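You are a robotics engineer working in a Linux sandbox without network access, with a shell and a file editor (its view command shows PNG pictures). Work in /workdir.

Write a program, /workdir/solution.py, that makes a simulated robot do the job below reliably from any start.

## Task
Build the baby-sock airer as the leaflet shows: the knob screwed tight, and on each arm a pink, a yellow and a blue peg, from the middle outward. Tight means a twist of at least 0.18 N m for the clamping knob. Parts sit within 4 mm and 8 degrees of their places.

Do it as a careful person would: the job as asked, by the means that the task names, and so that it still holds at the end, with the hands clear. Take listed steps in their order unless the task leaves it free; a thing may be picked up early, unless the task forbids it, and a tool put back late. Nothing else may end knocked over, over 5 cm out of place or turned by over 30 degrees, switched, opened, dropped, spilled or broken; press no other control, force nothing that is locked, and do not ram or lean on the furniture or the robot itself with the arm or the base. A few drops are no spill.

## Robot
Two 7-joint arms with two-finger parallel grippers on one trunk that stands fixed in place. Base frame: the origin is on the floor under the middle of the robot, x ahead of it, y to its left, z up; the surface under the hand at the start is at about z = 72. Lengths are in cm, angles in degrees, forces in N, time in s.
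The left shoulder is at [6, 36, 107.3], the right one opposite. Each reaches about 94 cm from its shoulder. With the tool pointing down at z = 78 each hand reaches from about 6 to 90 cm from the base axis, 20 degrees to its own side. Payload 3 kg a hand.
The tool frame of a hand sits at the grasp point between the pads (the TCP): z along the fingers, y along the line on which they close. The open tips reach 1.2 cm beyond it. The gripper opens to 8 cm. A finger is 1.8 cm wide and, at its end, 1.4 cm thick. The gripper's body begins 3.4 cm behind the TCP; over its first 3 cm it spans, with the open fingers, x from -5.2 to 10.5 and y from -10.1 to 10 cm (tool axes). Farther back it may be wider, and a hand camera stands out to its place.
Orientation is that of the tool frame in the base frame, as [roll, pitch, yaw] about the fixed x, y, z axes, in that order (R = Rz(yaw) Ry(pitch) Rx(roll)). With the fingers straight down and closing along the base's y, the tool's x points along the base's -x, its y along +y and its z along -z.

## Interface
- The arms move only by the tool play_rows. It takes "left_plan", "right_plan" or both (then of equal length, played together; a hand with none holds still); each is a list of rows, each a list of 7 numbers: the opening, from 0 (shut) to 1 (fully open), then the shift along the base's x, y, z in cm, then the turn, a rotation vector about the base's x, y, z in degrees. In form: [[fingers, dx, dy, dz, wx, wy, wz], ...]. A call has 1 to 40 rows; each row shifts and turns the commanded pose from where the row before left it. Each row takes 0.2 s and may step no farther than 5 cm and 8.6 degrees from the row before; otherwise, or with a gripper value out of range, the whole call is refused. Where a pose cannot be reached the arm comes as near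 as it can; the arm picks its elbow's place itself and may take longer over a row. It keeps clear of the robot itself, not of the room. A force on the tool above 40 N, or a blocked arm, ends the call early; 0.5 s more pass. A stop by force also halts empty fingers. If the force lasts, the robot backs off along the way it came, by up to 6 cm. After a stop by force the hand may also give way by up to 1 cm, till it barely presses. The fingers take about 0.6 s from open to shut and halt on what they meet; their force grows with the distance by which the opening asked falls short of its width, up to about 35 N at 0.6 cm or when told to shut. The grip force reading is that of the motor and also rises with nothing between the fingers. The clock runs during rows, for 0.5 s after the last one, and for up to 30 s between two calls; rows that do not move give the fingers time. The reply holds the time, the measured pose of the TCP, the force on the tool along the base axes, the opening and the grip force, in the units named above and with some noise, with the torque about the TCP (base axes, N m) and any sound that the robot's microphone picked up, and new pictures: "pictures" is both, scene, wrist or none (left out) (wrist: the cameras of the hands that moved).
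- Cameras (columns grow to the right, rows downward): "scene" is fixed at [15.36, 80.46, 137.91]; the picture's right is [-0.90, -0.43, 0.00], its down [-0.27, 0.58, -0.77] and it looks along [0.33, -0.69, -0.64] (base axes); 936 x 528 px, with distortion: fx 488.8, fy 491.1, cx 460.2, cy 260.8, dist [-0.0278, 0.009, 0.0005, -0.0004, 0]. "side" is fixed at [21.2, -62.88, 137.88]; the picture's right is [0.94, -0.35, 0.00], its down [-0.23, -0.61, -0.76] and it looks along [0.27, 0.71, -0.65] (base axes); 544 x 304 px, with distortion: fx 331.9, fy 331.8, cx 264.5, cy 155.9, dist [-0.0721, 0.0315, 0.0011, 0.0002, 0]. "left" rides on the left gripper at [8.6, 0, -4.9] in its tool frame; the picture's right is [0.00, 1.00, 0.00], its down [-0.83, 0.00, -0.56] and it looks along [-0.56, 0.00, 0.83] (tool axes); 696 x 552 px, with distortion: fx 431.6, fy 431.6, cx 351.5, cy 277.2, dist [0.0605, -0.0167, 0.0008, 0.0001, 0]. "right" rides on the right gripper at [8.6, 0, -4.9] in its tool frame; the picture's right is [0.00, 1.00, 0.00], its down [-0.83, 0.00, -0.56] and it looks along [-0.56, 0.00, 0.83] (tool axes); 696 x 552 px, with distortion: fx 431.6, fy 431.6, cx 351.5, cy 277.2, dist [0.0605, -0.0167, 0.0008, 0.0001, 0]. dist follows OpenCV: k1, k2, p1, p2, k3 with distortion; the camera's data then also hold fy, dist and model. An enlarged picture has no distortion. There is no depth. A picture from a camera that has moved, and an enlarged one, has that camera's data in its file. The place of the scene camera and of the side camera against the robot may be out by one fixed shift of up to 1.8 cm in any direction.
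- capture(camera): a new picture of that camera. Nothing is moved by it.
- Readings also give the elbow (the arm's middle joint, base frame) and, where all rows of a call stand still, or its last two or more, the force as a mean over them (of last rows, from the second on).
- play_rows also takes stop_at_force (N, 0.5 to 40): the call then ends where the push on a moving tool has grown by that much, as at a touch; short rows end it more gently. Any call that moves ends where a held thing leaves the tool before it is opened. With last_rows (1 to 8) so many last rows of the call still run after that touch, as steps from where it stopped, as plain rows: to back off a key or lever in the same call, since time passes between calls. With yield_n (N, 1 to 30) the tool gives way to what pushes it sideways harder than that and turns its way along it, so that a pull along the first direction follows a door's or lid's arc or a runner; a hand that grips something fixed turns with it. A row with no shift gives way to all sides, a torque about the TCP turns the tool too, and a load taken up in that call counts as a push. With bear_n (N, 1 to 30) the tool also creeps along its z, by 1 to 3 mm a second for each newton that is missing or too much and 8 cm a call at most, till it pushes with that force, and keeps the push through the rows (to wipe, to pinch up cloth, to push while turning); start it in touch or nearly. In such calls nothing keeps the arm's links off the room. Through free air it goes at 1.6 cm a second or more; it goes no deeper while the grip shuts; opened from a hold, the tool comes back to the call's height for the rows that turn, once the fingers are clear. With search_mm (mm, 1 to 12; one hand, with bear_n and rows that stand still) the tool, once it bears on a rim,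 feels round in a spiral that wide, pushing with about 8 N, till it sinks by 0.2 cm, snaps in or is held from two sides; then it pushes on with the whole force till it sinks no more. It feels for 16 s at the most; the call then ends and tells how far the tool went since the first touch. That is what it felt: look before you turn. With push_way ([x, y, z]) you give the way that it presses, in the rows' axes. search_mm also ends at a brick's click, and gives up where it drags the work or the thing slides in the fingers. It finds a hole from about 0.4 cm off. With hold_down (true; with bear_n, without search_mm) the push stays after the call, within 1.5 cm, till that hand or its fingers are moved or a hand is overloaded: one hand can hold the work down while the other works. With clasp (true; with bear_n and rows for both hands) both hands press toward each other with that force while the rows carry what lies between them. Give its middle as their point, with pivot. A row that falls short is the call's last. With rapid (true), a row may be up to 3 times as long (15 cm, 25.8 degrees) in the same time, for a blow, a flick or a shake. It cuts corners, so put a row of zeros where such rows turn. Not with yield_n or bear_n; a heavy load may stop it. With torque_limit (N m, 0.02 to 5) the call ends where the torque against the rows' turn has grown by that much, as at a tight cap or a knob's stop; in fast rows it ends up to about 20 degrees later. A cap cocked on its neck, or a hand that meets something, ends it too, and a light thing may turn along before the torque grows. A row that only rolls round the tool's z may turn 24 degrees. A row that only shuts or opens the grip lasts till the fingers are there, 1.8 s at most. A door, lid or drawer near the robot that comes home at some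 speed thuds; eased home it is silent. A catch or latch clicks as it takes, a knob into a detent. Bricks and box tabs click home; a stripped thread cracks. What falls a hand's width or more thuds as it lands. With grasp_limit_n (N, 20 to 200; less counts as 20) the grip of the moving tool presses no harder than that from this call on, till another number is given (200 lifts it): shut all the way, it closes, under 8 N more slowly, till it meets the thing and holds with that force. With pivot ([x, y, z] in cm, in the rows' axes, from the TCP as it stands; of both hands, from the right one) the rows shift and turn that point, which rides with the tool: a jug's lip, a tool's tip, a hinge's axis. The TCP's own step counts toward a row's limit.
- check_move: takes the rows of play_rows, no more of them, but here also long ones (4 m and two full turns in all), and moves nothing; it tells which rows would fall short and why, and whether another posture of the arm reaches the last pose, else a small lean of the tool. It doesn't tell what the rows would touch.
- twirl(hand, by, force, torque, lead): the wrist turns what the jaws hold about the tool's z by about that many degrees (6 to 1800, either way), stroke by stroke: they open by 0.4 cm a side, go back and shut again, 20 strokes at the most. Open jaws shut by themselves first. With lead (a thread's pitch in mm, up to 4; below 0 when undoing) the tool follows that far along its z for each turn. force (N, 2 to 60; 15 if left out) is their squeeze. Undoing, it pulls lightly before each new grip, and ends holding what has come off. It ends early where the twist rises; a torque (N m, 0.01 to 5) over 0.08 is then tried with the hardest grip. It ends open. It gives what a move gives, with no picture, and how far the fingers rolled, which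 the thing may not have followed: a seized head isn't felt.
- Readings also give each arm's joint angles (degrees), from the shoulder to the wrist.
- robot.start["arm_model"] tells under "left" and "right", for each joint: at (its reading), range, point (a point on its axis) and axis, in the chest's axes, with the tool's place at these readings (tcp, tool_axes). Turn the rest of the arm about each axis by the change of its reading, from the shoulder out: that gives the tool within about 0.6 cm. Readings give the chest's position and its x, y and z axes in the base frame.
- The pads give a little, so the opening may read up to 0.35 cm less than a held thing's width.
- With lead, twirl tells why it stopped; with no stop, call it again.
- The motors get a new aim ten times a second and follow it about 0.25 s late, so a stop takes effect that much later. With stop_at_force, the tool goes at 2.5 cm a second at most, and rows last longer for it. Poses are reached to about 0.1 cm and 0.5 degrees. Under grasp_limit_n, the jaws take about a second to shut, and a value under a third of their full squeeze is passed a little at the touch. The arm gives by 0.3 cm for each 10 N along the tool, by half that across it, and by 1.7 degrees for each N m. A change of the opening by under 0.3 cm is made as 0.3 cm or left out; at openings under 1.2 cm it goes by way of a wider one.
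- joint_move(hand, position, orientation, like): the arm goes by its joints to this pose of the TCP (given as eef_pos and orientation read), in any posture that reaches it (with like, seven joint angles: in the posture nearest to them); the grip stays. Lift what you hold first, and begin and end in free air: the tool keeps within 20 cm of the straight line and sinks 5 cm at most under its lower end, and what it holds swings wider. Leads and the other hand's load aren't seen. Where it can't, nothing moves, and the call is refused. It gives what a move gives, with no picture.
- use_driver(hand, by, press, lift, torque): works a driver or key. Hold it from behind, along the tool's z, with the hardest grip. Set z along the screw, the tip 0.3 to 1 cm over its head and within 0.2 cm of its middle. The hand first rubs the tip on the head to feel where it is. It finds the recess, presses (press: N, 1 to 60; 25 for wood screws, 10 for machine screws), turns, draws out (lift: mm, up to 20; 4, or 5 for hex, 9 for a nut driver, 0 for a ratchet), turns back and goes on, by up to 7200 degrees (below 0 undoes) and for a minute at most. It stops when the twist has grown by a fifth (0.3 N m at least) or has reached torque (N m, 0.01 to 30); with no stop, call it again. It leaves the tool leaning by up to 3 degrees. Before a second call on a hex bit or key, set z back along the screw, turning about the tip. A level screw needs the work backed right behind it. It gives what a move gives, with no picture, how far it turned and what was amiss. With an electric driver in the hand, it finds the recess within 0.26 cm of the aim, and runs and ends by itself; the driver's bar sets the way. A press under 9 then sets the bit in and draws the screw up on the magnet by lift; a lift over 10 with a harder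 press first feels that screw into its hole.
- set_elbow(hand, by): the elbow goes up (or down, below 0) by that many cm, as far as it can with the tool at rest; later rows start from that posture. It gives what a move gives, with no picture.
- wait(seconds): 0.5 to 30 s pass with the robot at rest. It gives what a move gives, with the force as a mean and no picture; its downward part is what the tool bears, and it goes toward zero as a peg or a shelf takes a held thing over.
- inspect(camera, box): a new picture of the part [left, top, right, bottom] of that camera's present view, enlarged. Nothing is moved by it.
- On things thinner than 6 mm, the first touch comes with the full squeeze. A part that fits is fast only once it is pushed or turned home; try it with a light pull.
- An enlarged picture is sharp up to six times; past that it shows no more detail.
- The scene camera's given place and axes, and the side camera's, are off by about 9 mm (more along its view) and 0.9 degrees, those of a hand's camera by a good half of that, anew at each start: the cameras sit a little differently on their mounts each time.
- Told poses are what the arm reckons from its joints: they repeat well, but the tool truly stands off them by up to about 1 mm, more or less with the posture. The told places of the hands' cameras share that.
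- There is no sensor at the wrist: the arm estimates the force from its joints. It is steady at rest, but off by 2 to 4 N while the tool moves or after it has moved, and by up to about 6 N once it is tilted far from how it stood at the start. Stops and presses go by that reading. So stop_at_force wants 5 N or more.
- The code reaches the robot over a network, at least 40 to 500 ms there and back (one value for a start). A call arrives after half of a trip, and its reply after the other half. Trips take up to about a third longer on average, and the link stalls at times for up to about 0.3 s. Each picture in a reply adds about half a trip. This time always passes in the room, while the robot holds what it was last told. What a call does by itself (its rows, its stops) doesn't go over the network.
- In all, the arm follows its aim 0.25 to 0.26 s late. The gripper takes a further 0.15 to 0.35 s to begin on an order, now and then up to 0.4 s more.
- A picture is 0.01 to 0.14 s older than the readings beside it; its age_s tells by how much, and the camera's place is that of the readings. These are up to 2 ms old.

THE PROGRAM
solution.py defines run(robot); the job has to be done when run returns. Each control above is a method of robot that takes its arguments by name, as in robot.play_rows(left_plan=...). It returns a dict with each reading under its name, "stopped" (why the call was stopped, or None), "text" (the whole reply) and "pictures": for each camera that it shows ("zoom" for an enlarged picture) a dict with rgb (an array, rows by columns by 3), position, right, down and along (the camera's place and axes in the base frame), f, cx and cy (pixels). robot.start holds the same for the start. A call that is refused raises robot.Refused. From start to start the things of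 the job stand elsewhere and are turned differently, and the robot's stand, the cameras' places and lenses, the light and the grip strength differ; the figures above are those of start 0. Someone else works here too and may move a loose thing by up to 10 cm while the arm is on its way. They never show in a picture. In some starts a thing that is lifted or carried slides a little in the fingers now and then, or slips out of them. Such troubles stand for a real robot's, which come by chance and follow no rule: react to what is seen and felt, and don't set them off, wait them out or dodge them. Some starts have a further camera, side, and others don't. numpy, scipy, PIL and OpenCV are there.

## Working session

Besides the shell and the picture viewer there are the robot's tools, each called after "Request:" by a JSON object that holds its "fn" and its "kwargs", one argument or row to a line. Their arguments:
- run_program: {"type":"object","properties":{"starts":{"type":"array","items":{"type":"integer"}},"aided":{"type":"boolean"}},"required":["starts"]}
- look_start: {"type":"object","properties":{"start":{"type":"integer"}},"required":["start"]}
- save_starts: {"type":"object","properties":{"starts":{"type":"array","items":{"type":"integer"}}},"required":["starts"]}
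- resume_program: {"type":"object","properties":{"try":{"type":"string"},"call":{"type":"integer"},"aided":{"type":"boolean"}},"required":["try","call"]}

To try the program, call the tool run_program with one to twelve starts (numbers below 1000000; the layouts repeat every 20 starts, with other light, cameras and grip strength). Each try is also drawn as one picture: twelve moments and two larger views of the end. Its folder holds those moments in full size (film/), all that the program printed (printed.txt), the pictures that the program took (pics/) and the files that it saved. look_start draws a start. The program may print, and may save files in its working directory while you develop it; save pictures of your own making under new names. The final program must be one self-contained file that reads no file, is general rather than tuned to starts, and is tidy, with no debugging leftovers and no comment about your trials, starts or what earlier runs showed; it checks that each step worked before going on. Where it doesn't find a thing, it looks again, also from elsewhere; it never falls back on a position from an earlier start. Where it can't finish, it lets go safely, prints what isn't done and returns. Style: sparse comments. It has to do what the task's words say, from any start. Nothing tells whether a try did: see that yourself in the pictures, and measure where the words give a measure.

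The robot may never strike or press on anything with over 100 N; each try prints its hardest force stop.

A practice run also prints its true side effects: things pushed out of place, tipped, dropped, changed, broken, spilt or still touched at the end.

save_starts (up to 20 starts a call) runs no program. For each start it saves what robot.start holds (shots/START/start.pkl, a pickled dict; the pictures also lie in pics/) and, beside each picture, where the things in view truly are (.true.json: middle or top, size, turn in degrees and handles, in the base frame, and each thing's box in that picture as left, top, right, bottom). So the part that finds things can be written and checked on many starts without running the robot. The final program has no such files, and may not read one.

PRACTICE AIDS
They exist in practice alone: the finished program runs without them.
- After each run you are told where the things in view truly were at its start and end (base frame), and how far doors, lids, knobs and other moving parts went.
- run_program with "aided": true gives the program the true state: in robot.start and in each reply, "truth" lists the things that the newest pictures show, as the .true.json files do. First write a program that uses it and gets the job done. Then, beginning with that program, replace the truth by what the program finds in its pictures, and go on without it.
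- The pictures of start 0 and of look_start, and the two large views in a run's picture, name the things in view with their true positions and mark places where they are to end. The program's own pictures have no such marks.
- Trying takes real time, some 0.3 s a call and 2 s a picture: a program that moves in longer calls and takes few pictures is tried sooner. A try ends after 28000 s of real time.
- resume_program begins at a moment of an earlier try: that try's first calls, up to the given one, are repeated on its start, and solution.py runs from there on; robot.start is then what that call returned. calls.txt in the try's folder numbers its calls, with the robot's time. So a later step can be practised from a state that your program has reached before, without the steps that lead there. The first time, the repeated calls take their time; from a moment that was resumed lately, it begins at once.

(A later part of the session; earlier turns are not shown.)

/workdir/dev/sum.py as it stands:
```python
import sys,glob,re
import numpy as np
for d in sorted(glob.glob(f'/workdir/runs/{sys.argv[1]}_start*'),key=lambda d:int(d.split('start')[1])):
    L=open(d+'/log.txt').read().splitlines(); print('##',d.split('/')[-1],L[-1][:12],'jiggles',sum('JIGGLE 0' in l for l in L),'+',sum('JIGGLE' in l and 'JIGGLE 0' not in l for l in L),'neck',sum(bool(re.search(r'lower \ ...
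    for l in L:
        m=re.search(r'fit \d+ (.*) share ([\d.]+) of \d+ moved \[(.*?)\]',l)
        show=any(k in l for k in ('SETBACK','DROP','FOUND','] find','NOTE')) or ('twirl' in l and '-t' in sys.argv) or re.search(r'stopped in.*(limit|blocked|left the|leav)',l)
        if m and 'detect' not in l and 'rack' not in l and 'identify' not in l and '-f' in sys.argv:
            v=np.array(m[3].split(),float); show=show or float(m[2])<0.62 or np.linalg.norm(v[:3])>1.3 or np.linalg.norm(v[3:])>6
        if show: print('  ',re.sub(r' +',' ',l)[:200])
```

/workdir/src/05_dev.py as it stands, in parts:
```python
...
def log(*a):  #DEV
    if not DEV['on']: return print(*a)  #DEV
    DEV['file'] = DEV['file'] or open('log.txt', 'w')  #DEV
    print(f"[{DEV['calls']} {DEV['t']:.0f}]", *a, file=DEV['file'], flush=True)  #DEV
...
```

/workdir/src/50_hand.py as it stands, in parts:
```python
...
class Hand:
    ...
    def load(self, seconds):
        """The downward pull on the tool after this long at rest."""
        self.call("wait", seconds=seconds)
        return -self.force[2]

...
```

```bash
cd /workdir && cat runs/027_start20/printed.txt | tail -30 | cut -c1-250; python3 dev/sum.py 027 -f | sed -n '150,260p' | cut -c1-220; grep -h "\] calibrate" runs/027_start*/log.txt runs/012_start*/log.txt | grep -v '^\[[23] ' | cut -c1-200
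```

```text
Not finished: the dish does not go in. Still to be fitted: 1 x dish, 1 x mast, 1 x hub, 4 x arm, 1 x knob, 4 x pink peg, 4 x yellow peg, 4 x blue peg.
real time 2342
   [368 829] NOTE doubtful []
## 027_start57 [346 802]    jiggles 10 + 7 neck 8
   [89 157] fit 89 hub share 0.45 of 89 moved [-0.01 0.48 0.12 -0.14 0.1 -0.59] at [48.63 6.99 87.06]
   [108 185] fit 108 hub share 0.60 of 93 moved [ 0.14 -0.11 -0.03 0.06 0.48 -1.29] at [48.8 6.79 86.86]
   [147 395] NOTE airer 0.72 [-0.28 0.08 -0.07 -0.04 -0.01 -4.01]
   [170 445] fit 170 pink peg share 0.87 of 194 moved [-0. -0.02 -0.39 -0.28 0.03 -6.89] at [51.06 11.99 92.87]
   [344 798] NOTE doubtful []
## 027_start64 [387 1228]   jiggles 11 + 11 neck 15
   [129 230] NOTE wedged 0.6 4.0
   [130 261] NOTE wedged 0.6 3.9
   [131 292] NOTE wedged 0.6 3.7
   [132 322] NOTE wedged 0.6 3.5
   [133 353] NOTE wedged 0.6 3.4
   [134 384] NOTE wedged 0.6 3.5
   [135 414] NOTE wedged 0.6 3.4
   [136 445] NOTE wedged 0.6 3.2
   [137 476] NOTE wedged 0.6 3.1
   [138 506] NOTE wedged 0.6 3.0
   [139 537] NOTE wedged 0.6 2.4
   [155 719] NOTE airer 0.79 [-0.19 -0.16 -0.13 -0.11 0.01 -7.14]
   [272 978] SETBACK the yellow peg is not in its place
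   [291 1025] SETBACK the yellow peg is not in its place
   [385 1223] NOTE doubtful []
## 027_start70 [346 856]    jiggles 10 + 10 neck 12
   [141 400] NOTE airer 0.83 [-0.1 -0.09 0.01 -0.26 -0.01 -3.96]
   [344 852] NOTE doubtful []
[9 18] calibrate left [-0.11 -0.74 -1.33 -0.21  0.14 -0.01] [-0.28] [0.99 0.99 1.   1.   1.   0.98 0.76 0.89 0.92 0.76 0.86 0.   0.78 0.85 0.38]
[9 18] calibrate right [ 0.3  -0.26  0.56 -0.39  0.08  0.86] [0.04] [0.95 0.93 0.98 0.98 0.94 0.93 0.99 0.93 0.98 0.95 0.94 0.79 0.99 0.97 0.97 0.49 0.93 0.96 0.88 0.98 0.  ]
[9 19] calibrate left [-0.03 -0.25  0.7   0.2   0.16  0.46] [-0.04] [0.92 0.73 0.98 1.   0.93 0.95 0.76 0.86 0.94 0.84 0.94 0.   0.79 0.89 0.58]
[9 19] calibrate right [ 0.22 -0.1  -0.02  0.37  0.01 -0.11] [-0.05] [0.85 0.87 0.9  0.87 0.88 0.89 0.96 0.99 1.   0.87 0.93 0.96 0.78 0.96 0.99 0.48 0.97 0.92 0.77 0.96 0.  ]
[9 20] calibrate left [ 0.25 -0.22  0.59  0.19  0.01  0.14] [-0.03] [0.97 0.9  0.98 0.98 0.97 0.93 0.76 1.   0.94 0.84 0.84 0.91 0.82 0.82 0.89]
[9 20] calibrate right [ 0.25 -0.34  1.33 -0.01  0.43 -0.13] [0.] [0.96 0.9  1.   0.9  0.96 0.96 0.87 0.91 0.78 0.93 0.97 0.98 0.98 0.62 0.77 0.97 0.94 0.  ]
[9 14] calibrate left [-0.54 -0.06 -0.61  0.22  0.09  0.01] [-0.09] [1.   0.95 1.   1.   1.   1.   0.79 0.87 0.87 0.83 0.86 0.   0.79 0.83 0.27]
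[9 14] calibrate right [-0.49 -0.37 -0.77 -0.22 -0.02 -0.44] [0.01] [0.96 1.   1.   1.   0.99 1.   0.99 0.94 0.97 0.77 0.93 0.95 0.76 0.95 0.96 0.77 0.83 0.82 0.95 0.94 0.  ]
[9 17] calibrate left [ 0.05 -0.06  0.44 -0.22 -0.    0.11] [-0.07] [0.93 0.94 1.   1.   0.97 0.93 0.78 0.86 0.91 0.88 0.85 0.   0.79 0.85 0.69]
[9 17] calibrate right [-0.49 -0.37 -0.07  0.21  0.4   0.04] [0.03] [0.91 0.97 0.99 0.96 0.96 0.96 1.   0.99 0.97 0.77 0.95 0.76 0.95 0.95 0.96 0.32 0.87 0.89 0.97 0.93 0.  ]
[9 15] calibrate left [-0.59  0.26  1.37  0.06 -0.37  0.17] [-0.07] [0.88 0.95 1.   0.98 0.84 0.95 0.78 0.86 0.91 0.83 0.85 0.   0.8  0.92 0.45]
[9 15] calibrate right [ 0.11 -0.1   0.56  0.11  0.07  0.  ] [0.01] [0.95 0.92 0.98 0.98 0.94 0.95 1.   0.98 0.79 0.8  0.66 0.97 0.8  0.97 0.97 0.68 0.95 0.95 0.78 0.96 0.  ]
[9 23] calibrate left [ 0.23 -0.29 -0.43  0.09  0.2   0.21] [-0.04] [1.   0.99 0.95 1.   0.88 0.99 0.78 0.92 0.94 0.85 0.86 0.   0.78 0.87 0.76]
[9 23] calibrate right [ 0.25 -0.03 -0.48 -0.03  0.46 -0.1 ] [-0.01] [1.   0.93 1.   0.94 1.   0.99 0.8  0.95 0.93 0.83 0.   0.95 0.97 0.77 0.95 0.53 0.96 0.95 0.91 0.79 0.  ]
[9 19] calibrate left [-0.38 -0.12 -0.58  0.16  0.23  0.02] [-0.01] [1.   0.99 1.   1.   0.99 1.   0.79 0.85 0.92 0.83 0.98 0.   0.79 0.97 0.42]
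[9 19] calibrate right [-0.43 -0.63 -0.44  0.11  0.44 -0.18] [0.02] [0.93 0.99 0.97 0.99 0.96 0.96 1.   0.98 0.78 0.78 0.91 0.96 0.97 0.75 0.94 0.49 0.89 0.95 0.73 0.91 0.  ]
[9 15] calibrate left [ 0.85  0.17 -1.33  0.12 -0.11  0.35] [-0.16] [1.   0.99 0.99 0.99 1.   0.99 0.75 0.81 0.92 0.77 0.8  0.   0.78 0.79 0.79]
[9 15] calibrate right [ 0.14 -0.57  0.33  0.43  0.18  0.45] [0.02] [0.96 1.   0.98 1.   0.96 1.   0.92 0.92 0.97 0.97 0.86 0.97 0.96 0.77 0.95 0.48 0.96 0.96 0.94 0.78 0.  ]
[9 20] calibrate left [-0.36  0.01  0.2   0.45 -0.03  0.01] [-0.02] [0.95 0.92 0.99 0.99 0.96 0.99 0.77 0.85 0.93 0.85 0.89 0.   0.79 0.83 0.22]
[9 20] calibrate right [-0.04  0.3   0.17  0.    0.    0.02] [0.04] [0.98 1.   0.95 0.87 1.   0.99 1.   0.99 0.99 0.88 0.93 0.96 0.77 0.95 0.99 0.52 0.89 0.91 0.96 0.96 0.  ]
[9 20] calibrate left [ 0.15 -0.24 -0.59  0.24  0.04 -0.1 ] [-0.07] [1.   0.99 1.   1.   1.   1.   1.   0.96 0.94 0.86 0.9  0.83]
[9 20] calibrate right [ 0.4   0.53 -0.88 -0.01  0.59  0.26] [-0.02] [1.   1.   1.   1.   1.   1.   0.93 0.86 0.75 0.72 0.92 0.97 0.95 0.97 0.81 0.27 0.96 0.86 0.93 0.83 0.  ]
[9 19] calibrate left [ 0.28  0.08 -0.38  0.37  0.15  0.12] [-0.08] [1.   0.96 1.   1.   1.   1.   0.8  0.84 0.92 0.84 0.97 0.   0.81 0.97 0.72]
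[9 19] calibrate right [-0.1   0.25  0.64  0.1  -0.16 -0.19] [0.03] [0.96 0.89 0.97 0.88 0.95 0.88 0.99 0.98 0.79 0.77 0.95 0.95 0.96 0.96 0.75 0.33 0.9  0.96 0.94 0.76 0.  ]
[9 15] calibrate left [-0.09  0.22  0.05  0.47  0.02 -0.33] [-0.02] [1.   1.   0.99 1.   0.99 0.99 0.74 0.88 0.95 0.81 0.9  0.   0.78 0.85 0.38]
[9 15] calibrate right [-0.04  0.27 -0.49  0.05 -0.17 -0.78] [-0.05] [1.   0.99 1.   0.98 1.   1.   0.93 0.97 0.98 0.78 0.92 0.77 0.93 0.96 0.97 0.34 0.84 0.88 0.96 0.94 0.  ]
[9 23] calibrate left [ 0.23 -0.54  0.32 -0.08 -0.3  -0.  ] [-0.04] [0.95 0.84 0.96 0.96 0.95 0.9  0.76 0.86 0.92 0.79 0.89 0.   0.79 0.81 0.25]
[9 23] calibrate right [ 0.69 -0.28 -0.33  0.3   0.26  0.4 ] [0.04] [0.98 0.89 1.   0.89 0.99 0.9  0.94 0.99 0.99 0.99 0.99 0.96 0.95 0.96 0.76 0.8  0.94 0.75 0.95 0.9  0.  ]
[9 17] calibrate left [ 0.4   0.04 -0.18 -0.2   0.42  0.14] [-0.04] [1.   0.99 0.99 1.   0.99 1.   0.74 0.82 0.93 0.85 0.9  0.   0.79 0.87 0.2 ]
[9 17] calibrate right [-0.51 -0.59  0.26  0.22 -0.01  0.08] [-0.07] [0.91 0.95 0.98 0.95 0.93 0.93 0.93 0.93 0.89 0.93 0.96 0.92 0.93 0.81 0.95 0.76 0.9  0.  ]
[9 24] calibrate left [ 0.73 -0.55 -0.82 -0.07 -0.32  0.11] [-0.08] [1.   0.87 1.   1.   0.96 0.87 0.77 0.91 0.92 0.83 0.82 0.44 0.8  0.85 0.8 ]
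[9 24] calibrate right [ 0.12 -0.08 -1.02 -0.11  0.46  0.2 ] [0.05] [0.99 1.   1.   0.99 0.99 1.   0.98 1.   0.98 0.94 0.95 0.95 0.93 0.74 0.96 0.74 0.95 0.89 0.8  0.94 0.  ]
[9 25] calibrate left [ 0.68  0.32 -1.01  0.6  -0.11 -0.33] [-0.02] [1.   0.83 0.96 1.   1.   0.99 0.79 0.81 0.9  0.77 0.97 0.   0.8  0.95 0.71]
[9 25] calibrate right [-0.09 -0.45 -0.46  0.24  0.42 -0.07] [0.06] [0.9  0.97 0.99 1.   0.97 0.96 0.99 0.99 0.76 0.78 0.92 0.93 0.96 0.73 0.94 0.55 0.86 0.94 0.73 0.89 0.  ]
[9 22] calibrate left [-0.02  0.4  -0.45  0.45  0.03  0.01] [-0.07] [0.99 1.   0.99 0.99 1.   0.99 0.76 0.82 0.95 0.81 0.86 0.   0.79 0.84 0.73]
[9 22] calibrate right [-0.74 -0.26  0.45  0.21  0.26  0.03] [0.04] [0.89 0.95 0.94 1.   0.92 0.95 0.97 0.99 0.96 0.98 0.87 0.98 0.96 0.97 0.78 0.34 0.94 0.78 0.96 0.93 0.  ]
[9 16] calibrate left [ 0.35 -0.05 -0.29  0.38  0.25  0.43] [-0.14] [1.   1.   1.   1.   1.   0.89 0.92 0.95 0.91 0.88 0.8  0.84]
[9 16] calibrate right [-0.11  0.38  0.49  0.72  0.33  0.09] [-0.05] [1.   0.87 1.   1.   1.   0.99 0.94 0.94 0.95 0.88 0.9  0.97 0.79 0.96 0.97 0.57 0.9  0.82 0.97 0.92 0.  ]
[9 17] calibrate left [-0.25  0.1   0.47  0.15 -0.18  0.2 ] [-0.03] [0.96 0.96 0.99 1.   0.96 0.96 0.78 0.76 0.84 0.85 0.83 0.   0.81 0.9  0.63]
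[9 17] calibrate right [ 0.19 -0.05  0.08 -0.08 -0.62 -0.36] [0.05] [0.87 0.96 1.   0.96 0.9  0.99 0.98 0.96 0.97 0.95 0.82 0.97 0.91 0.81 0.93 0.34 0.9  0.83 0.81 0.95 0.  ]
[9 28] calibrate left [-0.16 -0.43  0.42 -0.49 -0.18  0.45] [0.01] [0.94 0.92 0.92 1.   0.94 0.95 0.76 0.83 0.92 0.82 0.83 0.   0.78 0.85 0.21]
[9 28] calibrate right [ 0.14  0.52  0.49  0.72  0.03 -0.14] [-0.06] [0.96 0.95 1.   0.93 0.99 1.   0.98 0.99 0.96 0.81 0.95 0.97 0.77 0.95 0.98 0.61 0.97 0.91 0.89 0.95 0.  ]
[9 21] calibrate left [-0.17 -0.58 -0.11 -0.44 -0.    0.44] [-0.01] [0.94 0.94 0.96 0.98 0.96 0.95 0.79 0.83 0.89 0.83 0.93 0.   0.79 0.95 0.35]
[9 21] calibrate right [-0.16  0.02 -0.74 -0.02  0.07 -0.17] [-0.04] [0.95 1.   0.98 0.9  0.99 1.   0.99 0.96 0.77 0.79 0.89 0.96 0.96 0.76 0.96 0.43 0.97 0.9  0.85 0.94 0.  ]
[9 23] calibrate left [-0.23 -0.13  0.03 -0.04 -0.53 -0.31] [-0.04] [0.97 1.   0.89 1.   0.93 1.   0.77 1.   0.89 0.83 0.83 0.86 0.81 0.81 0.74]
[9 23] calibrate right [-0.25  0.09 -0.01 -0.44 -0.18 -0.1 ] [0.04] [0.96 1.   1.   1.   0.99 1.   0.9  0.91 0.74 0.94 0.95 0.97 0.99 0.19 0.78 0.96 0.95 0.  ]
[9 18] calibrate left [-0.2  -0.2   0.46 -0.27 -0.45  0.32] [-0.1] [0.97 0.91 1.   0.98 0.95 0.95 0.8  0.9  0.91 0.85 0.87 0.   0.79 0.87 0.2 ]
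[9 18] calibrate right [-0.03  0.45 -0.23 -0.03 -0.47  0.05] [-0.03] [0.99 0.99 1.   0.94 0.99 1.   1.   0.96 0.8  0.76 0.96 0.97 0.94 0.97 0.89 0.78 0.98 0.76 0.95 0.91 0.  ]
```

```bash
cd /workdir && cat src/00_head.py src/05_dev.py src/10_geom.py src/30_vision.py
```

```text
"""Builds the baby-sock airer: dish, mast, hub, four arms, knob, twelve pegs.

Every part is located by fitting a model of its edges to pictures of the hand
cameras. Lengths are in cm and angles in degrees; poses are 4 x 4 matrices.
"""
import contextlib
import copy
import itertools
from collections import namedtuple

import cv2
import numpy as np
from scipy.optimize import linear_sum_assignment
from scipy.spatial.transform import Rotation

import pickle, time, os  #DEV
np.set_printoptions(precision=2, suppress=True, linewidth=200)  #DEV
DEV = dict(n=0, t=0, calls=0, file=None, t0=time.time(), on=True)  #DEV
def log(*a):  #DEV
    if not DEV['on']: return print(*a)  #DEV
    DEV['file'] = DEV['file'] or open('log.txt', 'w')  #DEV
    print(f"[{DEV['calls']} {DEV['t']:.0f}]", *a, file=DEV['file'], flush=True)  #DEV
def dev_call(hand, control, arguments, reply):  #DEV
    DEV['t'] = reply['t']; DEV['calls'] += 1  #DEV
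    extra = {k: v for k, v in reply.items() if not k.startswith(('left_', 'right_', 'chest', 'stopped in', 'stops so', 'left joints', 'right joints')) and k not in ('text', 'pictures', 'truth', 't', 'stopped')}  #DEV
    log('    .', control[:5], hand.name[0], len(arguments.get(hand.name + '_plan', ())), hand.pose[:3, 3], 'F', hand.force, 'w', hand.width, 'q', hand.joints.round().astype(int), (reply['stopped'] or '')[:(75 if control == 'play_rows' else 300)], extra or '')  #DEV
def dev_look(hand, view, picture):  #DEV
    DEV['calls'] += 1; view.n = DEV['calls']  #DEV
    pickle.dump(dict(pic={k: v for k, v in picture.items() if k != 'rgb'}, mount=hand.mount, width=hand.width, hand=hand.name, wood=hand.wood, n=view.n), open('views.pkl', 'ab'))  #DEV
def shape_name(s): return [k for k, v in globals().items() if v is s and k.isupper()][0]  #DEV
def dev_fit(view, name, shape, pose, result, screens):  #DEV
    log('  fit', getattr(view, 'n', 0), name, 'share %.2f of %d' % (result.share, result.count), 'moved', np.r_[apply(result.pose, shape.middle) - apply(pose, shape.middle), gap(pose, result.pose)[3:]], 'at', apply(result.pose, shape.middle))  #DEV
    if DEV['on']: pickle.dump(dict(n=view.n, name=name, shape=shape_name(shape), start=pose, pose=result.pose, cam=view.pose, screens=[(shape_name(s), p) for s, p in [*view.fingers, *screens]]), open('fits.pkl', 'ab'))  #DEV
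def dev_end(builder):  #DEV
    print('real time', round(time.time() - DEV['t0']))  #DEV
def dev_table(table, part, niches=()):  #DEV
    if DEV['on']: pickle.dump(dict(n=DEV['calls'], i=table.parts.index(part), niches=list(niches), rack=table.rack, tray=table.tray, height=table.height, parts=[(p.name, p.pose, p.lost, p.seated, p.home) for p in table.parts]), open('tables.pkl', 'ab'))  #DEV
def dev_drop(builder, option): pass  #DEV

# ---------------------------------------------------------------- geometry

EX, EY, EZ = np.eye(3)
norm = np.linalg.norm
inv = np.linalg.inv


def unit(v):
    return v / (norm(v, axis=-1, keepdims=True) + 1e-12)


def shift(x=0.0, y=0.0, z=0.0):
    pose = np.eye(4)
    pose[:3, 3] = x, y, z
    return pose


def turn(x=0.0, y=0.0, z=0.0):
    pose = np.eye(4)
    pose[:3, :3] = cv2.Rodrigues(np.radians([x, y, z], dtype=float))[0]
    return pose


def apply(pose, points):
    return np.asarray(points, float) @ pose[:3, :3].T + pose[:3, 3]


def nudge(pose, step, pivot=None):
    """Shift a pose by step[:3] and turn it by step[3:] about the pivot."""
    pivot = pose[:3, 3] if pivot is None else pivot
    move = turn(*step[3:6])
    move[:3, 3] = pivot + step[:3] - move[:3, :3] @ pivot
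    return move @ pose


def gap(pose, goal):
    """The step that nudges pose to goal."""
    spin = Rotation.from_matrix(goal[:3, :3] @ pose[:3, :3].T)
    return np.r_[goal[:3, 3] - pose[:3, 3], spin.as_rotvec(degrees=True)]


def yaw_of(pose):
    return np.degrees(np.arctan2(pose[1, 0], pose[0, 0]))


def tilt_of(pose):
    return np.degrees(np.arccos(np.clip(pose[2, 2], -1, 1)))


def turned(pose, count):
    return [pose @ turn(z=a) for a in np.arange(count) * 360 / count]


def wrap(angle, period=360.0):
    return (angle + period / 2) % period - period / 2


# ------------------------------------------------------------------ vision

class View:
    """An undistorted picture and the pose of the camera that took it."""

    def __init__(self, picture, mount=np.eye(4)):
        rgb, self.f = np.ascontiguousarray(picture["rgb"]), picture["f"]
        self.centre = np.array([picture["cx"], picture["cy"]], float) - 0.5
        if "dist" in picture:
            lens = np.diag([self.f, picture.get("fy", self.f), 1.0])
            lens[:2, 2] = self.centre
            ideal = lens.copy()
            ideal[1, 1] = self.f
            rgb = cv2.undistort(rgb, lens, np.array(picture["dist"], float), None, ideal)
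        self.rgb = rgb
        self.size = np.array(rgb.shape[1::-1])
        axes = np.c_[picture["right"], picture["down"], picture["along"]]
        self.told = shift(*picture["position"])
        self.told[:3, :3] = Rotation.from_matrix(axes).as_matrix()
        self.pose = self.told @ mount
        self.blurs, self.fields, self.masks = {}, {}, {}
        self.known = np.zeros(rgb.shape[:2], np.uint8)

    def without(self, solids):
        """This view, with the edges of the solids left out of all matching."""
        rest = copy.copy(self)
        rest.fields, rest.known = {}, self.known.copy()
        for shape, pose in solids:
            trace = Trace(self, shape, inv(self.pose) @ pose, solids)
            for u, v in trace.uv.round().astype(int).tolist():
                cv2.circle(rest.known, (u, v), round(0.3 * trace.scale), 1, -1)
        return rest

    def blurred(self, sigma):
        if sigma not in self.blurs:
            self.blurs[sigma] = cv2.GaussianBlur(self.rgb.astype(np.float32), (0, 0), sigma)
        return self.blurs[sigma]

    def pixels(self, local):
        return local[..., :2] / np.maximum(local[..., 2:], 0.1) * self.f + self.centre

    def project(self, points):
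        return self.pixels(apply(inv(self.pose), points))

    def inside(self, uv, margin=3):
        return ((uv >= margin) & (uv < self.size - 1 - margin)).all(-1)

    def at_height(self, uv, z):
        ray = self.pose[:3, :3] @ np.r_[(uv - self.centre) / self.f, 1]
        return self.pose[:3, 3] + ray * (z - self.pose[2, 3]) / min(ray[2], -1e-3)

    def sample(self, uv, sigma):
        grid = np.float32(uv).reshape(len(uv), -1, 2)
        values = cv2.remap(self.blurred(sigma), grid, None, cv2.INTER_LINEAR,
                           borderMode=cv2.BORDER_REPLICATE)
        return values.reshape(*uv.shape[:-1], 3)

    def unhidden(self, points, screens):
        return ~hidden_by(screens, points, self.pose[:3, 3])


class Trace:
    """The edges of one shape that a view should show, and what it shows there."""

    def __init__(self, view, shape, local, screens=(), most=None):
        self.view = view
        eye = inv(local)[:3, 3]
        points, shown = shape.contour(eye)
        if most:
            shown &= np.arange(len(shown)) * 0.618034 % 1 < most / max(shown.sum(), 1)
        shown &= view.inside(view.pixels(apply(local, points)))
        shown[shown] = ~shape.hides(points[shown], eye)
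        shown[shown] = view.unhidden(apply(view.pose @ local, points[shown]), screens)
        self.index = np.flatnonzero(shown)
        self.points = points[shown]
        self.uv = view.pixels(apply(local, self.points))
        ahead = view.pixels(apply(local, self.points + 0.01 * shape.along[shown]))
        self.along = unit(ahead - self.uv)
        self.across = self.along[:, ::-1] * [1, -1]
        self.scale = view.f / max(apply(local, shape.middle)[2], 5.0)

    def measure(self, reach):
        """Find up to four edges across each sample, within reach (cm)."""
        count = len(self.uv)
        self.found, self.weight = np.zeros((count, 4)), np.zeros((count, 4))
        if not count:
            return
        step = max(1, round(reach * self.scale / 14))
        half = max(4, int(reach * self.scale / step)) + 2
        across = np.arange(-half, half + 1)[:, None, None] * step * self.across[:, None, None]
        along = np.arange(-2, 3)[:, None] * max(1.5, step * 0.7) * self.along[:, None, None]
        profile = self.view.sample(self.uv[:, None, None] + across + along, 0.7 * step).mean(2)
        slope = norm(profile[:, 2:] - profile[:, :-2], axis=2)
        left, mid, right = slope[:, :-2], slope[:, 1:-1], slope[:, 2:]
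        contrast = mid * 170 / (profile[:, 2:-2].mean(2) + 50)
        peak = np.where((mid >= left) & (mid > right) & (contrast > 6), contrast, 0)
        # Sharpening leaves weak echoes beside a strong edge.
        peak[peak < 0.3 * cv2.dilate(peak, np.ones((1, 9 if step == 1 else 3), np.uint8))] = 0
        fine = (left - right) / (2 * np.minimum(left + right - 2 * mid, -1e-6))
        place = (np.arange(2 - half, half - 1) + np.clip(fine, -0.5, 0.5)) * step
        best = np.argsort(-peak, axis=1)[:, :4]
        strength = np.take_along_axis(peak, best, 1)
        self.found = np.take_along_axis(place, best, 1)
        self.weight = strength / (strength + 12)

    def travel(self, local):
        return ((self.view.pixels(apply(local, self.points)) - self.uv) * self.across).sum(1)

    def misses(self, local, width):
        """Distance (cm) to the likeliest edge of each sample, and the trust in it."""
        miss = (self.travel(local)[:, None] - self.found) / self.scale
        width = max(width, 0.8 / self.scale)
        trust = self.weight / (1 + (miss / width) ** 2) ** 2
        rows, best = np.arange(len(miss)), trust.argmax(1)
        return miss[rows, best], trust[rows, best]

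    def hits(self, local):
        miss = np.abs(self.travel(local)[:, None] - self.found)
        return ((miss < max(1.3, 0.04 * self.scale)) & (self.weight > 0)).any(1)


def solve(pairs, locate, sigma, reach):
    """Fit parameters, with prior spread sigma about 0, to edges in pictures.

    pairs lists (view, shape, screens); locate maps the parameters to the pose
    of each shape in its camera. Returns the parameters, their covariance, and
    for each pair which of its edge samples were found.
    """
    sigma = np.asarray(sigma, float)
    x, prior = np.zeros(len(sigma)), np.diag(sigma ** -2.0)
    stages = [r for r in (1.2, 0.8, 0.5, 0.3, 0.2) if r < reach]
    for r in [reach] + stages + [0.12, 0.08]:
        traces = [Trace(v, s, local, screens) for (v, s, screens), local in zip(pairs, locate(x))]
        for trace in traces:
            trace.measure(r)
        jacobian = np.array([
            np.concatenate([t.travel(local) / t.scale for t, local in zip(traces, locate(x + d))])
            for d in np.eye(len(x)) * 1e-3]).T / 1e-3
        for width in r * np.array([0.7, 0.7, 0.5, 0.5, 0.35, 0.35]):
            both = [t.misses(local, width) for t, local in zip(traces, locate(x))]
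            miss, trust = (np.concatenate(column) for column in zip(*both))
            weighted = jacobian.T * trust / max(1.5 * width, 0.04) ** 2
            normal = weighted @ jacobian + prior
            x = x - np.linalg.solve(normal, weighted @ miss + prior @ x)
    return x, inv(normal), [t.hits(local) for t, local in zip(traces, locate(x))]


class Fit:
    def __init__(self, pose, hits, spread):
        self.pose, self.count, self.spread = pose, len(hits), spread
        self.share = hits.sum() / max(len(hits), 25)


def fit(views, shape, pose, sigma, reach, screens=(), pivot=None):
    """The pose near this one that best explains the edges in the views."""
    pivot = apply(pose, shape.middle if pivot is None else pivot)

    def locate(x):
        errors = np.vstack([np.zeros(3), x[6:].reshape(-1, 3)])
        return [inv(view.pose) @ shift(*error) @ nudge(pose, x, pivot) for view, error in zip(views, errors)]

    pairs = [(view, shape, [*view.fingers, *screens]) for view in views]
    x, cov, hits = solve(pairs, locate, [*sigma] + [0.02] * 3 * (len(views) - 1), reach)
    return Fit(nudge(pose, x, pivot), np.concatenate(hits), np.sqrt(np.diag(cov)))


def edge_directions(view, sigma):
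    """Per pixel, the doubled angle of the edge near it, as a vector."""
    if sigma not in view.fields:
        picture = np.log(view.blurred(max(0.8, sigma * 0.6)) + 40)
        gx, gy = (cv2.Sobel(picture, -1, *d, scale=1 / 8) for d in ((1, 0), (0, 1)))
        field = np.dstack([(gx * gx - gy * gy).sum(2), (2 * gx * gy).sum(2), (gx * gx + gy * gy).sum(2)])
        field[view.known > 0] = 0
        field = cv2.GaussianBlur(field / (np.sqrt(field[..., 2:]) + 1e-4), (0, 0), sigma)
        view.fields[sigma] = field[..., :2] / (field[..., 2:] + 0.05 / sigma)
    return view.fields[sigma]


def match(view, shape, pose, offsets, screens, colour):
    """How well the shape matches the picture at each offset from the pose."""
    local = inv(view.pose) @ pose
    trace = Trace(view, shape, local, [*view.fingers, *screens], most=130)
    if len(trace.uv) < 12:
        return np.zeros(len(offsets))
    moves = np.float32(offsets @ view.pose[:3, :3])[:, None]

    def read(image, points):
        uv = np.float32(view.pixels(np.float32(apply(local, points)) + moves))
        return cv2.remap(image, uv, None, cv2.INTER_NEAREST).reshape(len(moves), -1)

    field = edge_directions(view, 1.3 ** max(0, round(np.log(0.13 * trace.scale) / np.log(1.3))))
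    nx, ny = trace.across.T
    wanted = np.float32(np.c_[nx * nx - ny * ny, 2 * nx * ny]).ravel()
    scores = read(field, trace.points) @ wanted / (len(nx) + 12)
    if colour in (*PALETTE, "white"):
        scores *= np.minimum(1, 0.2 + read(np.uint8(colour_mask(view, colour)), shape.probes).mean(1))
    return scores


def square(radius, step=0.25, heights=(0,)):
    steps = np.arange(-round(radius / step), round(radius / step) + 1) * step
    return np.array(list(itertools.product(steps, steps, heights)))


def sweep(views, shape, poses, offsets, screens=(), keep=3, colour=None):
    """Try each pose at each offset; return those that match best."""
    ranked = []
    for pose in poses:
        scores = np.mean([match(view, shape, pose, offsets, screens, colour) for view in views], axis=0)
        ranked.append((scores.max(), shift(*offsets[scores.argmax()]) @ pose))
    return distinct(shape, ranked, 0.1, keep)


def distinct(shape, ranked, least, keep):
    """Of (score, pose) pairs, the best poses that differ from one another."""
    kept = []
    for score, pose in sorted(ranked, key=lambda entry: -entry[0]):
        if score < least or len(kept) == keep:
            break
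        if all(norm(apply(pose, shape.corners) - apply(p, shape.corners), axis=1).max() > 0.7 for p in kept):
            kept.append(pose)
    return kept


# Colours as (log red/green, log blue/green), less those of the table's wood.
PALETTE = {"wood": (0, 0), "neutral": (-0.21, 0.41), "green": (-0.48, 0.32),
           "pink": (0.2, 0.5), "yellow": (-0.05, -0.43), "blue": (-0.6, 0.68)}


def tones(view):
    level = np.log(view.blurred(1.4) + 6)
    return np.dstack([level[..., 0] - level[..., 1], level[..., 2] - level[..., 1], level[..., 1]])


def wood_tone(view):
    tone = tones(view).reshape(-1, 3)
    wooden = (tone[:, 0] > 0.03) & (tone[:, 0] - tone[:, 1] > 0.45)
    return np.median(tone[wooden] if wooden.any() else tone, axis=0), wooden.mean()


def colour_mask(view, colour):
    if not view.masks:
        own, share = wood_tone(view)
        tone = tones(view) - (own if share > 0.25 else view.hand.wood)
        labels = np.argmin([norm(tone[..., :2] - c, axis=2) for c in PALETTE.values()], axis=0)
        view.masks = {name: labels == i for i, name in enumerate(PALETTE)}
        view.masks["metal"] = view.masks["neutral"]
        view.masks["white"] = view.masks["neutral"] & (tone[..., 2] > 0.15)
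        view.masks["yellow"] |= view.masks["wood"] & (tone[..., 1] < -0.1) & (tone[..., 0] < -0.05)
    return view.masks[colour]


def colour_share(views, colour, points, screens=()):
    """The share of the points, as far as they show, that have this colour."""
    hits = []
    for view in views:
        uv = view.project(points)
        u, v = uv[view.inside(uv) & view.unhidden(points, [*view.fingers, *screens])].round().astype(int).T
        hits += list(colour_mask(view, colour)[v, u])
    return np.mean(hits) if hits else 0.0
```

```bash
cd /workdir && cat dev/sf.py | head -50; python3 dev/sf.py 027_start20 12 17; grep -h "fit .* dish share" runs/027_start*/log.txt runs/012_start*/log.txt | grep -v detect | awk '$7 ~ /./' | grep -E "of 2[0-9][0-9] " | cut -c1-140 | awk 'NR%1==0' | grep -v "moved \[-\?\s*0\.  *-\?0\. " | head -60
```

```text
exec(open('/workdir/dev/lib.py').read())
def draw_fits(run,n):
    v=get_view(run,n); im=v.rgb.copy()
    for f in loadall(f'/workdir/runs/{run}/fits.pkl'):
        if f['n']==n and '-raw' not in sys.argv:
            v.pose=f['cam']; local=inv(v.pose)@f['pose']; t=Trace(v,globals()[f['shape']],local,[(globals()[s],p) for s,p in f['screens']]); t.measure(0.08); h=t.hits(local)
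            for uv,ok in zip(t.uv,h): cv2.circle(im, tuple(np.round(uv*16).astype(int)), 22, (0,0,255) if ok else (255,0,0), -1, cv2.LINE_AA, 4)
    cv2.putText(im,f'{run.split("start")[1]}:{n}',(8,32),0,1,(0,0,0),2); return im
if __name__=='__main__':
  ims=[]
  for a in sys.argv[1:]:
    if 'start' in a: run=a
    elif a!='-raw': ims.append(draw_fits(run,int(a)))
  sheet(ims,1 if len(ims)==1 else 2 if len(ims) in (2,4) else 3,640 if len(ims) in (1,2,4) else 500)
[17 44]   fit 17 dish share 0.89 of 226 moved [-0.08  0.1   0.29 -0.05  0.04  0.  ] at [48.86  6.82 89.57]
[66 139]   fit 66 dish share 0.84 of 223 moved [-0.14 -0.11  0.27 -0.02  0.04  0.  ] at [49.25 10.97 89.35]
[73 153]   fit 73 dish share 0.84 of 220 moved [-0.02 -0.01  0.01 -0.05  0.17 -0.  ] at [49.41 11.27 89.01]
[115 236]   fit 115 dish share 0.85 of 233 moved [-0.1   0.05  0.25 -0.04  0.09 -0.  ] at [49.68  8.21 86.28]
[140 281]   fit 140 dish share 0.87 of 231 moved [-0.   -0.01  0.01 -0.03 -0.02  0.  ] at [49.92  7.99 85.92]
[164 330]   fit 164 dish share 0.85 of 229 moved [-0.16 -0.07  0.27 -0.06 -0.05 -0.  ] at [49.83 10.31 89.35]
[180 361]   fit 180 dish share 0.84 of 230 moved [-0.01 -0.01 -0.   -0.01  0.11 -0.  ] at [49.88 10.56 88.97]
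[213 426]   fit 213 dish share 0.90 of 225 moved [-0.03  0.23  0.29  0.05  0.01  0.  ] at [47.51  6.25 89.28]
[220 440]   fit 220 dish share 0.90 of 224 moved [-0.01 -0.    0.01 -0.11  0.09  0.  ] at [47.39  5.99 88.96]
[268 530]   fit 268 dish share 0.88 of 224 moved [-0.13 -0.02  0.3  -0.07 -0.05 -0.  ] at [49.9   9.41 89.26]
[275 544]   fit 275 dish share 0.88 of 224 moved [-0.    0.01  0.01  0.08  0.12  0.  ] at [50.15  9.75 88.96]
[318 626]   fit 318 dish share 0.92 of 224 moved [ 0.05  0.15  0.3  -0.09 -0.02  0.  ] at [45.97  6.27 89.4 ]
[368 726]   fit 368 dish share 0.91 of 225 moved [ 0.1   0.08  0.27 -0.01 -0.08 -0.  ] at [44.5   7.01 89.35]
[396 776]   fit 396 dish share 0.87 of 225 moved [-0.01 -0.   -0.   -0.03  0.04  0.  ] at [47.07  3.62 85.96]
[418 827]   fit 418 dish share 0.84 of 223 moved [ 0.18  0.03  0.3   0.03 -0.08  0.  ] at [43.78  8.41 89.38]
[425 839]   fit 425 dish share 0.82 of 220 moved [-0.01 -0.   -0.    0.43 -1.64 -0.01] at [43.51  8.68 88.97]
[434 853]   fit 434 dish share 0.82 of 219 moved [-0.01 -0.   -0.    0.04 -0.3  -0.  ] at [43.63  8.56 89.02]
[29 58]   fit 29 dish share 0.89 of 200 moved [-0.07  0.02  0.01  0.04 -0.14 -0.  ] at [34.59  8.47 86.45]
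[29 59]   fit 29 dish share 0.88 of 221 moved [-0.15  0.06  0.14 -0.01  0.16  0.  ] at [53.55  8.12 89.5 ]
[17 52]   fit 17 dish share 0.90 of 210 moved [-0.    0.01  0.05  0.18  0.05  0.  ] at [53.14 10.11 89.57]
[17 49]   fit 17 dish share 0.87 of 217 moved [-0.    0.01  0.02  0.02  0.21 -0.  ] at [50.33 -3.42 86.62]
```

View /tmp/m.png

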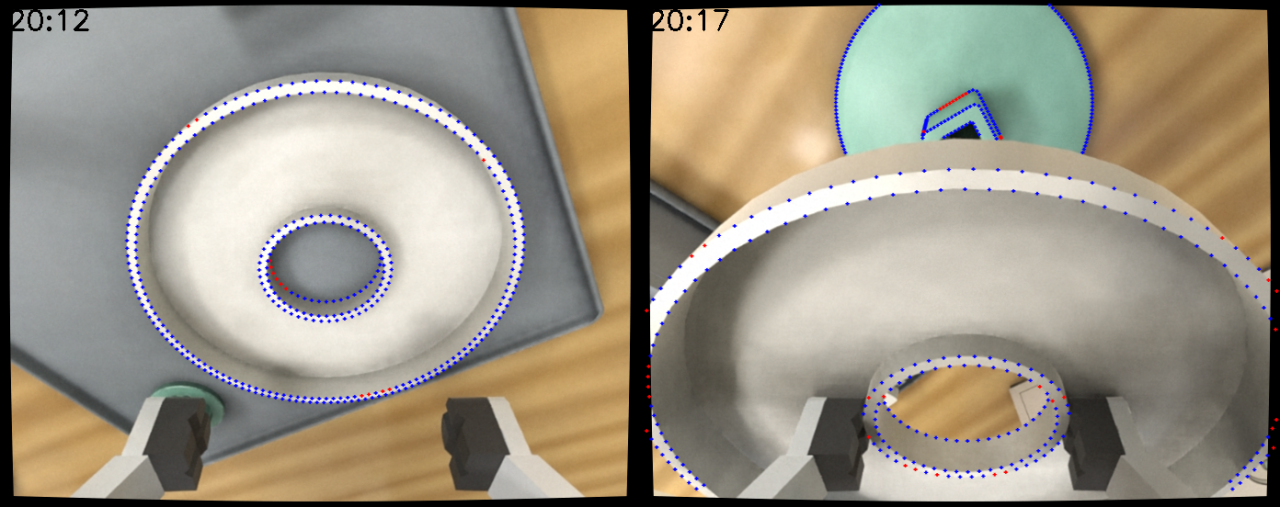

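```bash
cd /workdir && for d in runs/027_start* runs/012_start*; do python3 - <<E
import json,re
d="$d"
out=d[5:]
for h in ("left","right"):
    j=json.load(open(f"{d}/pics/000_{h}.json"))
    c=[l for l in open(d+"/log.txt") if "calibrate "+h in l][-1]
    m=re.findall(r"\[([^\]]*)\]",c)
    out+=f" | {j.get('f',j.get('fx')):.1f} {j.get('fy'):.1f} {j['cx']:.1f} {j['cy']:.1f} {j['dist'][:2]} mz {m[1].split()[2]} table {m[2]}"
print(out)
E
done; cat runs/027_start20/pics/012_left.json; cat dev/lib.py
```

```text
027_start20 | 431.6 431.6 351.5 277.2 [0.0605, -0.0167] mz -1.33 table -0.28 | 431.6 431.6 351.5 277.2 [0.0605, -0.0167] mz 0.56 table 0.04
027_start23 | 431.6 431.6 351.5 277.2 [0.0605, -0.0167] mz 0.7 table -0.04 | 431.6 431.6 351.5 277.2 [0.0605, -0.0167] mz -0.02 table -0.05
027_start24 | 431.6 431.6 351.5 277.2 [0.0605, -0.0167] mz 0.59 table -0.03 | 431.6 431.6 351.5 277.2 [0.0605, -0.0167] mz 1.33 table 0.
027_start28 | 431.6 431.6 351.5 277.2 [0.0605, -0.0167] mz -0.61 table -0.09 | 431.6 431.6 351.5 277.2 [0.0605, -0.0167] mz -0.77 table 0.01
027_start29 | 431.6 431.6 351.5 277.2 [0.0605, -0.0167] mz 0.44 table -0.07 | 431.6 431.6 351.5 277.2 [0.0605, -0.0167] mz -0.07 table 0.03
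027_start33 | 431.6 431.6 351.5 277.2 [0.0605, -0.0167] mz 1.37 table -0.07 | 431.6 431.6 351.5 277.2 [0.0605, -0.0167] mz 0.56 table 0.01
027_start38 | 431.6 431.6 351.5 277.2 [0.0605, -0.0167] mz -0.43 table -0.04 | 431.6 431.6 351.5 277.2 [0.0605, -0.0167] mz -0.48 table -0.01
027_start50 | 431.6 431.6 351.5 277.2 [0.0605, -0.0167] mz -0.58 table -0.01 | 431.6 431.6 351.5 277.2 [0.0605, -0.0167] mz -0.44 table 0.02
027_start52 | 431.6 431.6 351.5 277.2 [0.0605, -0.0167] mz -1.33 table -0.16 | 431.6 431.6 351.5 277.2 [0.0605, -0.0167] mz 0.33 table 0.02
027_start57 | 431.6 431.6 351.5 277.2 [0.0605, -0.0167] mz 0.2 table -0.02 | 431.6 431.6 351.5 277.2 [0.0605, -0.0167] mz 0.17 table 0.04
027_start64 | 431.6 431.6 351.5 277.2 [0.0605, -0.0167] mz -0.59 table -0.07 | 431.6 431.6 351.5 277.2 [0.0605, -0.0167] mz -0.88 table -0.02
027_start70 | 431.6 431.6 351.5 277.2 [0.0605, -0.0167] mz -0.38 table -0.08 | 431.6 431.6 351.5 277.2 [0.0605, -0.0167] mz 0.64 table 0.03
012_start21 | 431.6 431.6 351.5 277.2 [0.0605, -0.0167] mz 0.05 table -0.02 | 431.6 431.6 351.5 277.2 [0.0605, -0.0167] mz -0.49 table -0.05
012_start25 | 431.6 431.6 351.5 277.2 [0.0605, -0.0167] mz 0.32 table -0.04 | 431.6 431.6 351.5 277.2 [0.0605, -0.0167] mz -0.33 table 0.04
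012_start26 | 431.6 431.6 351.5 277.2 [0.0605, -0.0167] mz -0.18 table -0.04 | 431.6 431.6 351.5 277.2 [0.0605, -0.0167] mz 0.26 table -0.07
012_start27 | 431.6 431.6 351.5 277.2 [0.0605, -0.0167] mz -0.82 table -0.08 | 431.6 431.6 351.5 277.2 [0.0605, -0.0167] mz -1.02 table 0.05
012_start30 | 431.6 431.6 351.5 277.2 [0.0605, -0.0167] mz -1.01 table -0.02 | 431.6 431.6 351.5 277.2 [0.0605, -0.0167] mz -0.46 table 0.06
012_start32 | 431.6 431.6 351.5 277.2 [0.0605, -0.0167] mz -0.45 table -0.07 | 431.6 431.6 351.5 277.2 [0.0605, -0.0167] mz 0.45 table 0.04
012_start35 | 431.6 431.6 351.5 277.2 [0.0605, -0.0167] mz -0.29 table -0.14 | 431.6 431.6 351.5 277.2 [0.0605, -0.0167] mz 0.49 table -0.05
012_start36 | 431.6 431.6 351.5 277.2 [0.0605, -0.0167] mz 0.47 table -0.03 | 431.6 431.6 351.5 277.2 [0.0605, -0.0167] mz 0.08 table 0.05
012_start37 | 431.6 431.6 351.5 277.2 [0.0605, -0.0167] mz 0.42 table 0.01 | 431.6 431.6 351.5 277.2 [0.0605, -0.0167] mz 0.49 table -0.06
012_start42 | 431.6 431.6 351.5 277.2 [0.0605, -0.0167] mz -0.11 table -0.01 | 431.6 431.6 351.5 277.2 [0.0605, -0.0167] mz -0.74 table -0.04
012_start44 | 431.6 431.6 351.5 277.2 [0.0605, -0.0167] mz 0.03 table -0.04 | 431.6 431.6 351.5 277.2 [0.0605, -0.0167] mz -0.01 table 0.04
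012_start59 | 431.6 431.6 351.5 277.2 [0.0605, -0.0167] mz 0.46 table -0.1 | 431.6 431.6 351.5 277.2 [0.0605, -0.0167] mz -0.23 table -0.03
import glob, pickle, sys, time
for f in sorted(glob.glob('/workdir/src/*.py')): exec(compile(open(f).read(), f, 'exec'))
np.set_printoptions(precision=3,suppress=True,linewidth=200)
def draw(view, items, screens=(), k=1):
    im = cv2.resize(view.rgb, None, fx=k, fy=k, interpolation=cv2.INTER_CUBIC)
    for shape, pose in items:
        local = inv(view.pose)@pose
        t = Trace(view, shape, local, [s for s in screens if s[1] is not pose]); t.measure(0.08); h=t.hits(local)
        for uv,ok in zip(t.uv,h): cv2.circle(im, tuple(np.round(((uv+.5)*k-.5)*16).astype(int)), 20, (0,0,255) if ok else (255,0,0), -1, cv2.LINE_AA, 4)
    return im
def sheet(ims, cols, w=620, out='/tmp/m.png'):
    h=int(w*ims[0].shape[0]/ims[0].shape[1]); ims=[cv2.resize(i,(w,h),interpolation=cv2.INTER_AREA) for i in ims]
    while len(ims)%cols: ims.append(ims[0]*0)
    cv2.imwrite(out,np.vstack([np.hstack(ims[i:i+cols]) for i in range(0,len(ims),cols)])[:,:,::-1])
DEV['on']=False
import json, re
def loadall(f):
    out=[]
    with open(f,'rb') as h:
        while True:
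            try: out.append(pickle.load(h))
            except EOFError: return out
class FakeHand: pass
def run_views(run):
    vs={}
    for d in loadall(f'/workdir/runs/{run}/views.pkl'):
        vs[d['n']]=d
    return vs
def get_view(run,n,mount=None):
    d=run_views(run)[n]
    fs=sorted((g for g in glob.glob(f'/workdir/runs/{run}/pics/*.png')), key=lambda g:int(g.split('/')[-1].split('_')[0]))
    ns=list(run_views(run)); f=fs[-len(ns):][ns.index(n)]
    pic=dict(d['pic']); pic['rgb']=cv2.imread(f)[:,:,::-1]
    v=View(pic,d['mount'] if mount is None else mount); v.n=n; v.width=d['width']; v.age=pic.get('age_s')
    v.hand=FakeHand(); v.hand.name=d['hand']; v.hand.wood=d['wood'] if d['wood'] is not None else wood_tone(v)[0]
    v.tool=v.told@inv(CAMERA); v.fingers=[(FINGER, v.tool @ turn(z=a) @ shift(y=v.width / 2)) for a in (0, 180)]
    return v
def show_fits(run, ns, cols=2, w=700):
    fits=loadall(f'/workdir/runs/{run}/fits.pkl'); ims=[]
    for n in ns:
        v=get_view(run,n); im=v.rgb.copy()
        for f in fits:
            if f['n']==n:
                v.pose=f['cam']; keep=v.rgb; v.blurred(0.7)
                local=inv(v.pose)@f['pose']; t=Trace(v,globals()[f['shape']],local,[(globals()[s],p) for s,p in f['screens']]); t.measure(0.08); h=t.hits(local)
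                for uv,ok in zip(t.uv,h): cv2.circle(im, tuple(np.round(uv*16).astype(int)), 20, (0,0,255) if ok else (255,0,0), -1, cv2.LINE_AA, 4)
        cv2.putText(im,str(n),(8,28),0,0.9,(0,0,0),2); ims.append(im)
    sheet(ims,cols,w)
def truth(i):
    seen={}
    for f in glob.glob(f'/workdir/shots/{i%20}/pics/*.true.json'):
        for t in json.load(open(f))['things']: seen[(t['name'],tuple(t['centre']))]=t
    out=[]
    for t in seen.values():
        x,y,z=t['centre']; n=t['name']; r=turn(z=t['yaw'])
        if 'foot' in n: out.append((FOOT,shift(x,y,72)@r))
        if 'dish' in n: out.append((DISH,shift(x,y,72.5)@r))
        if 'mast' in n: out.append((MAST,shift(x,y,72.5)@r))
        if 'hub' in n: out.append((HUB,shift(x,y,72.5)@r))
        if ' arm' in n: out.append((ARM,shift(x,y,74.9)@r@shift(-5.6)))
        if 'peg' in n: out.append((PEG,shift(x,y,78.7)@r))
    return outcat: runs/027_start20/pics/012_left.json: No such file or directory
```

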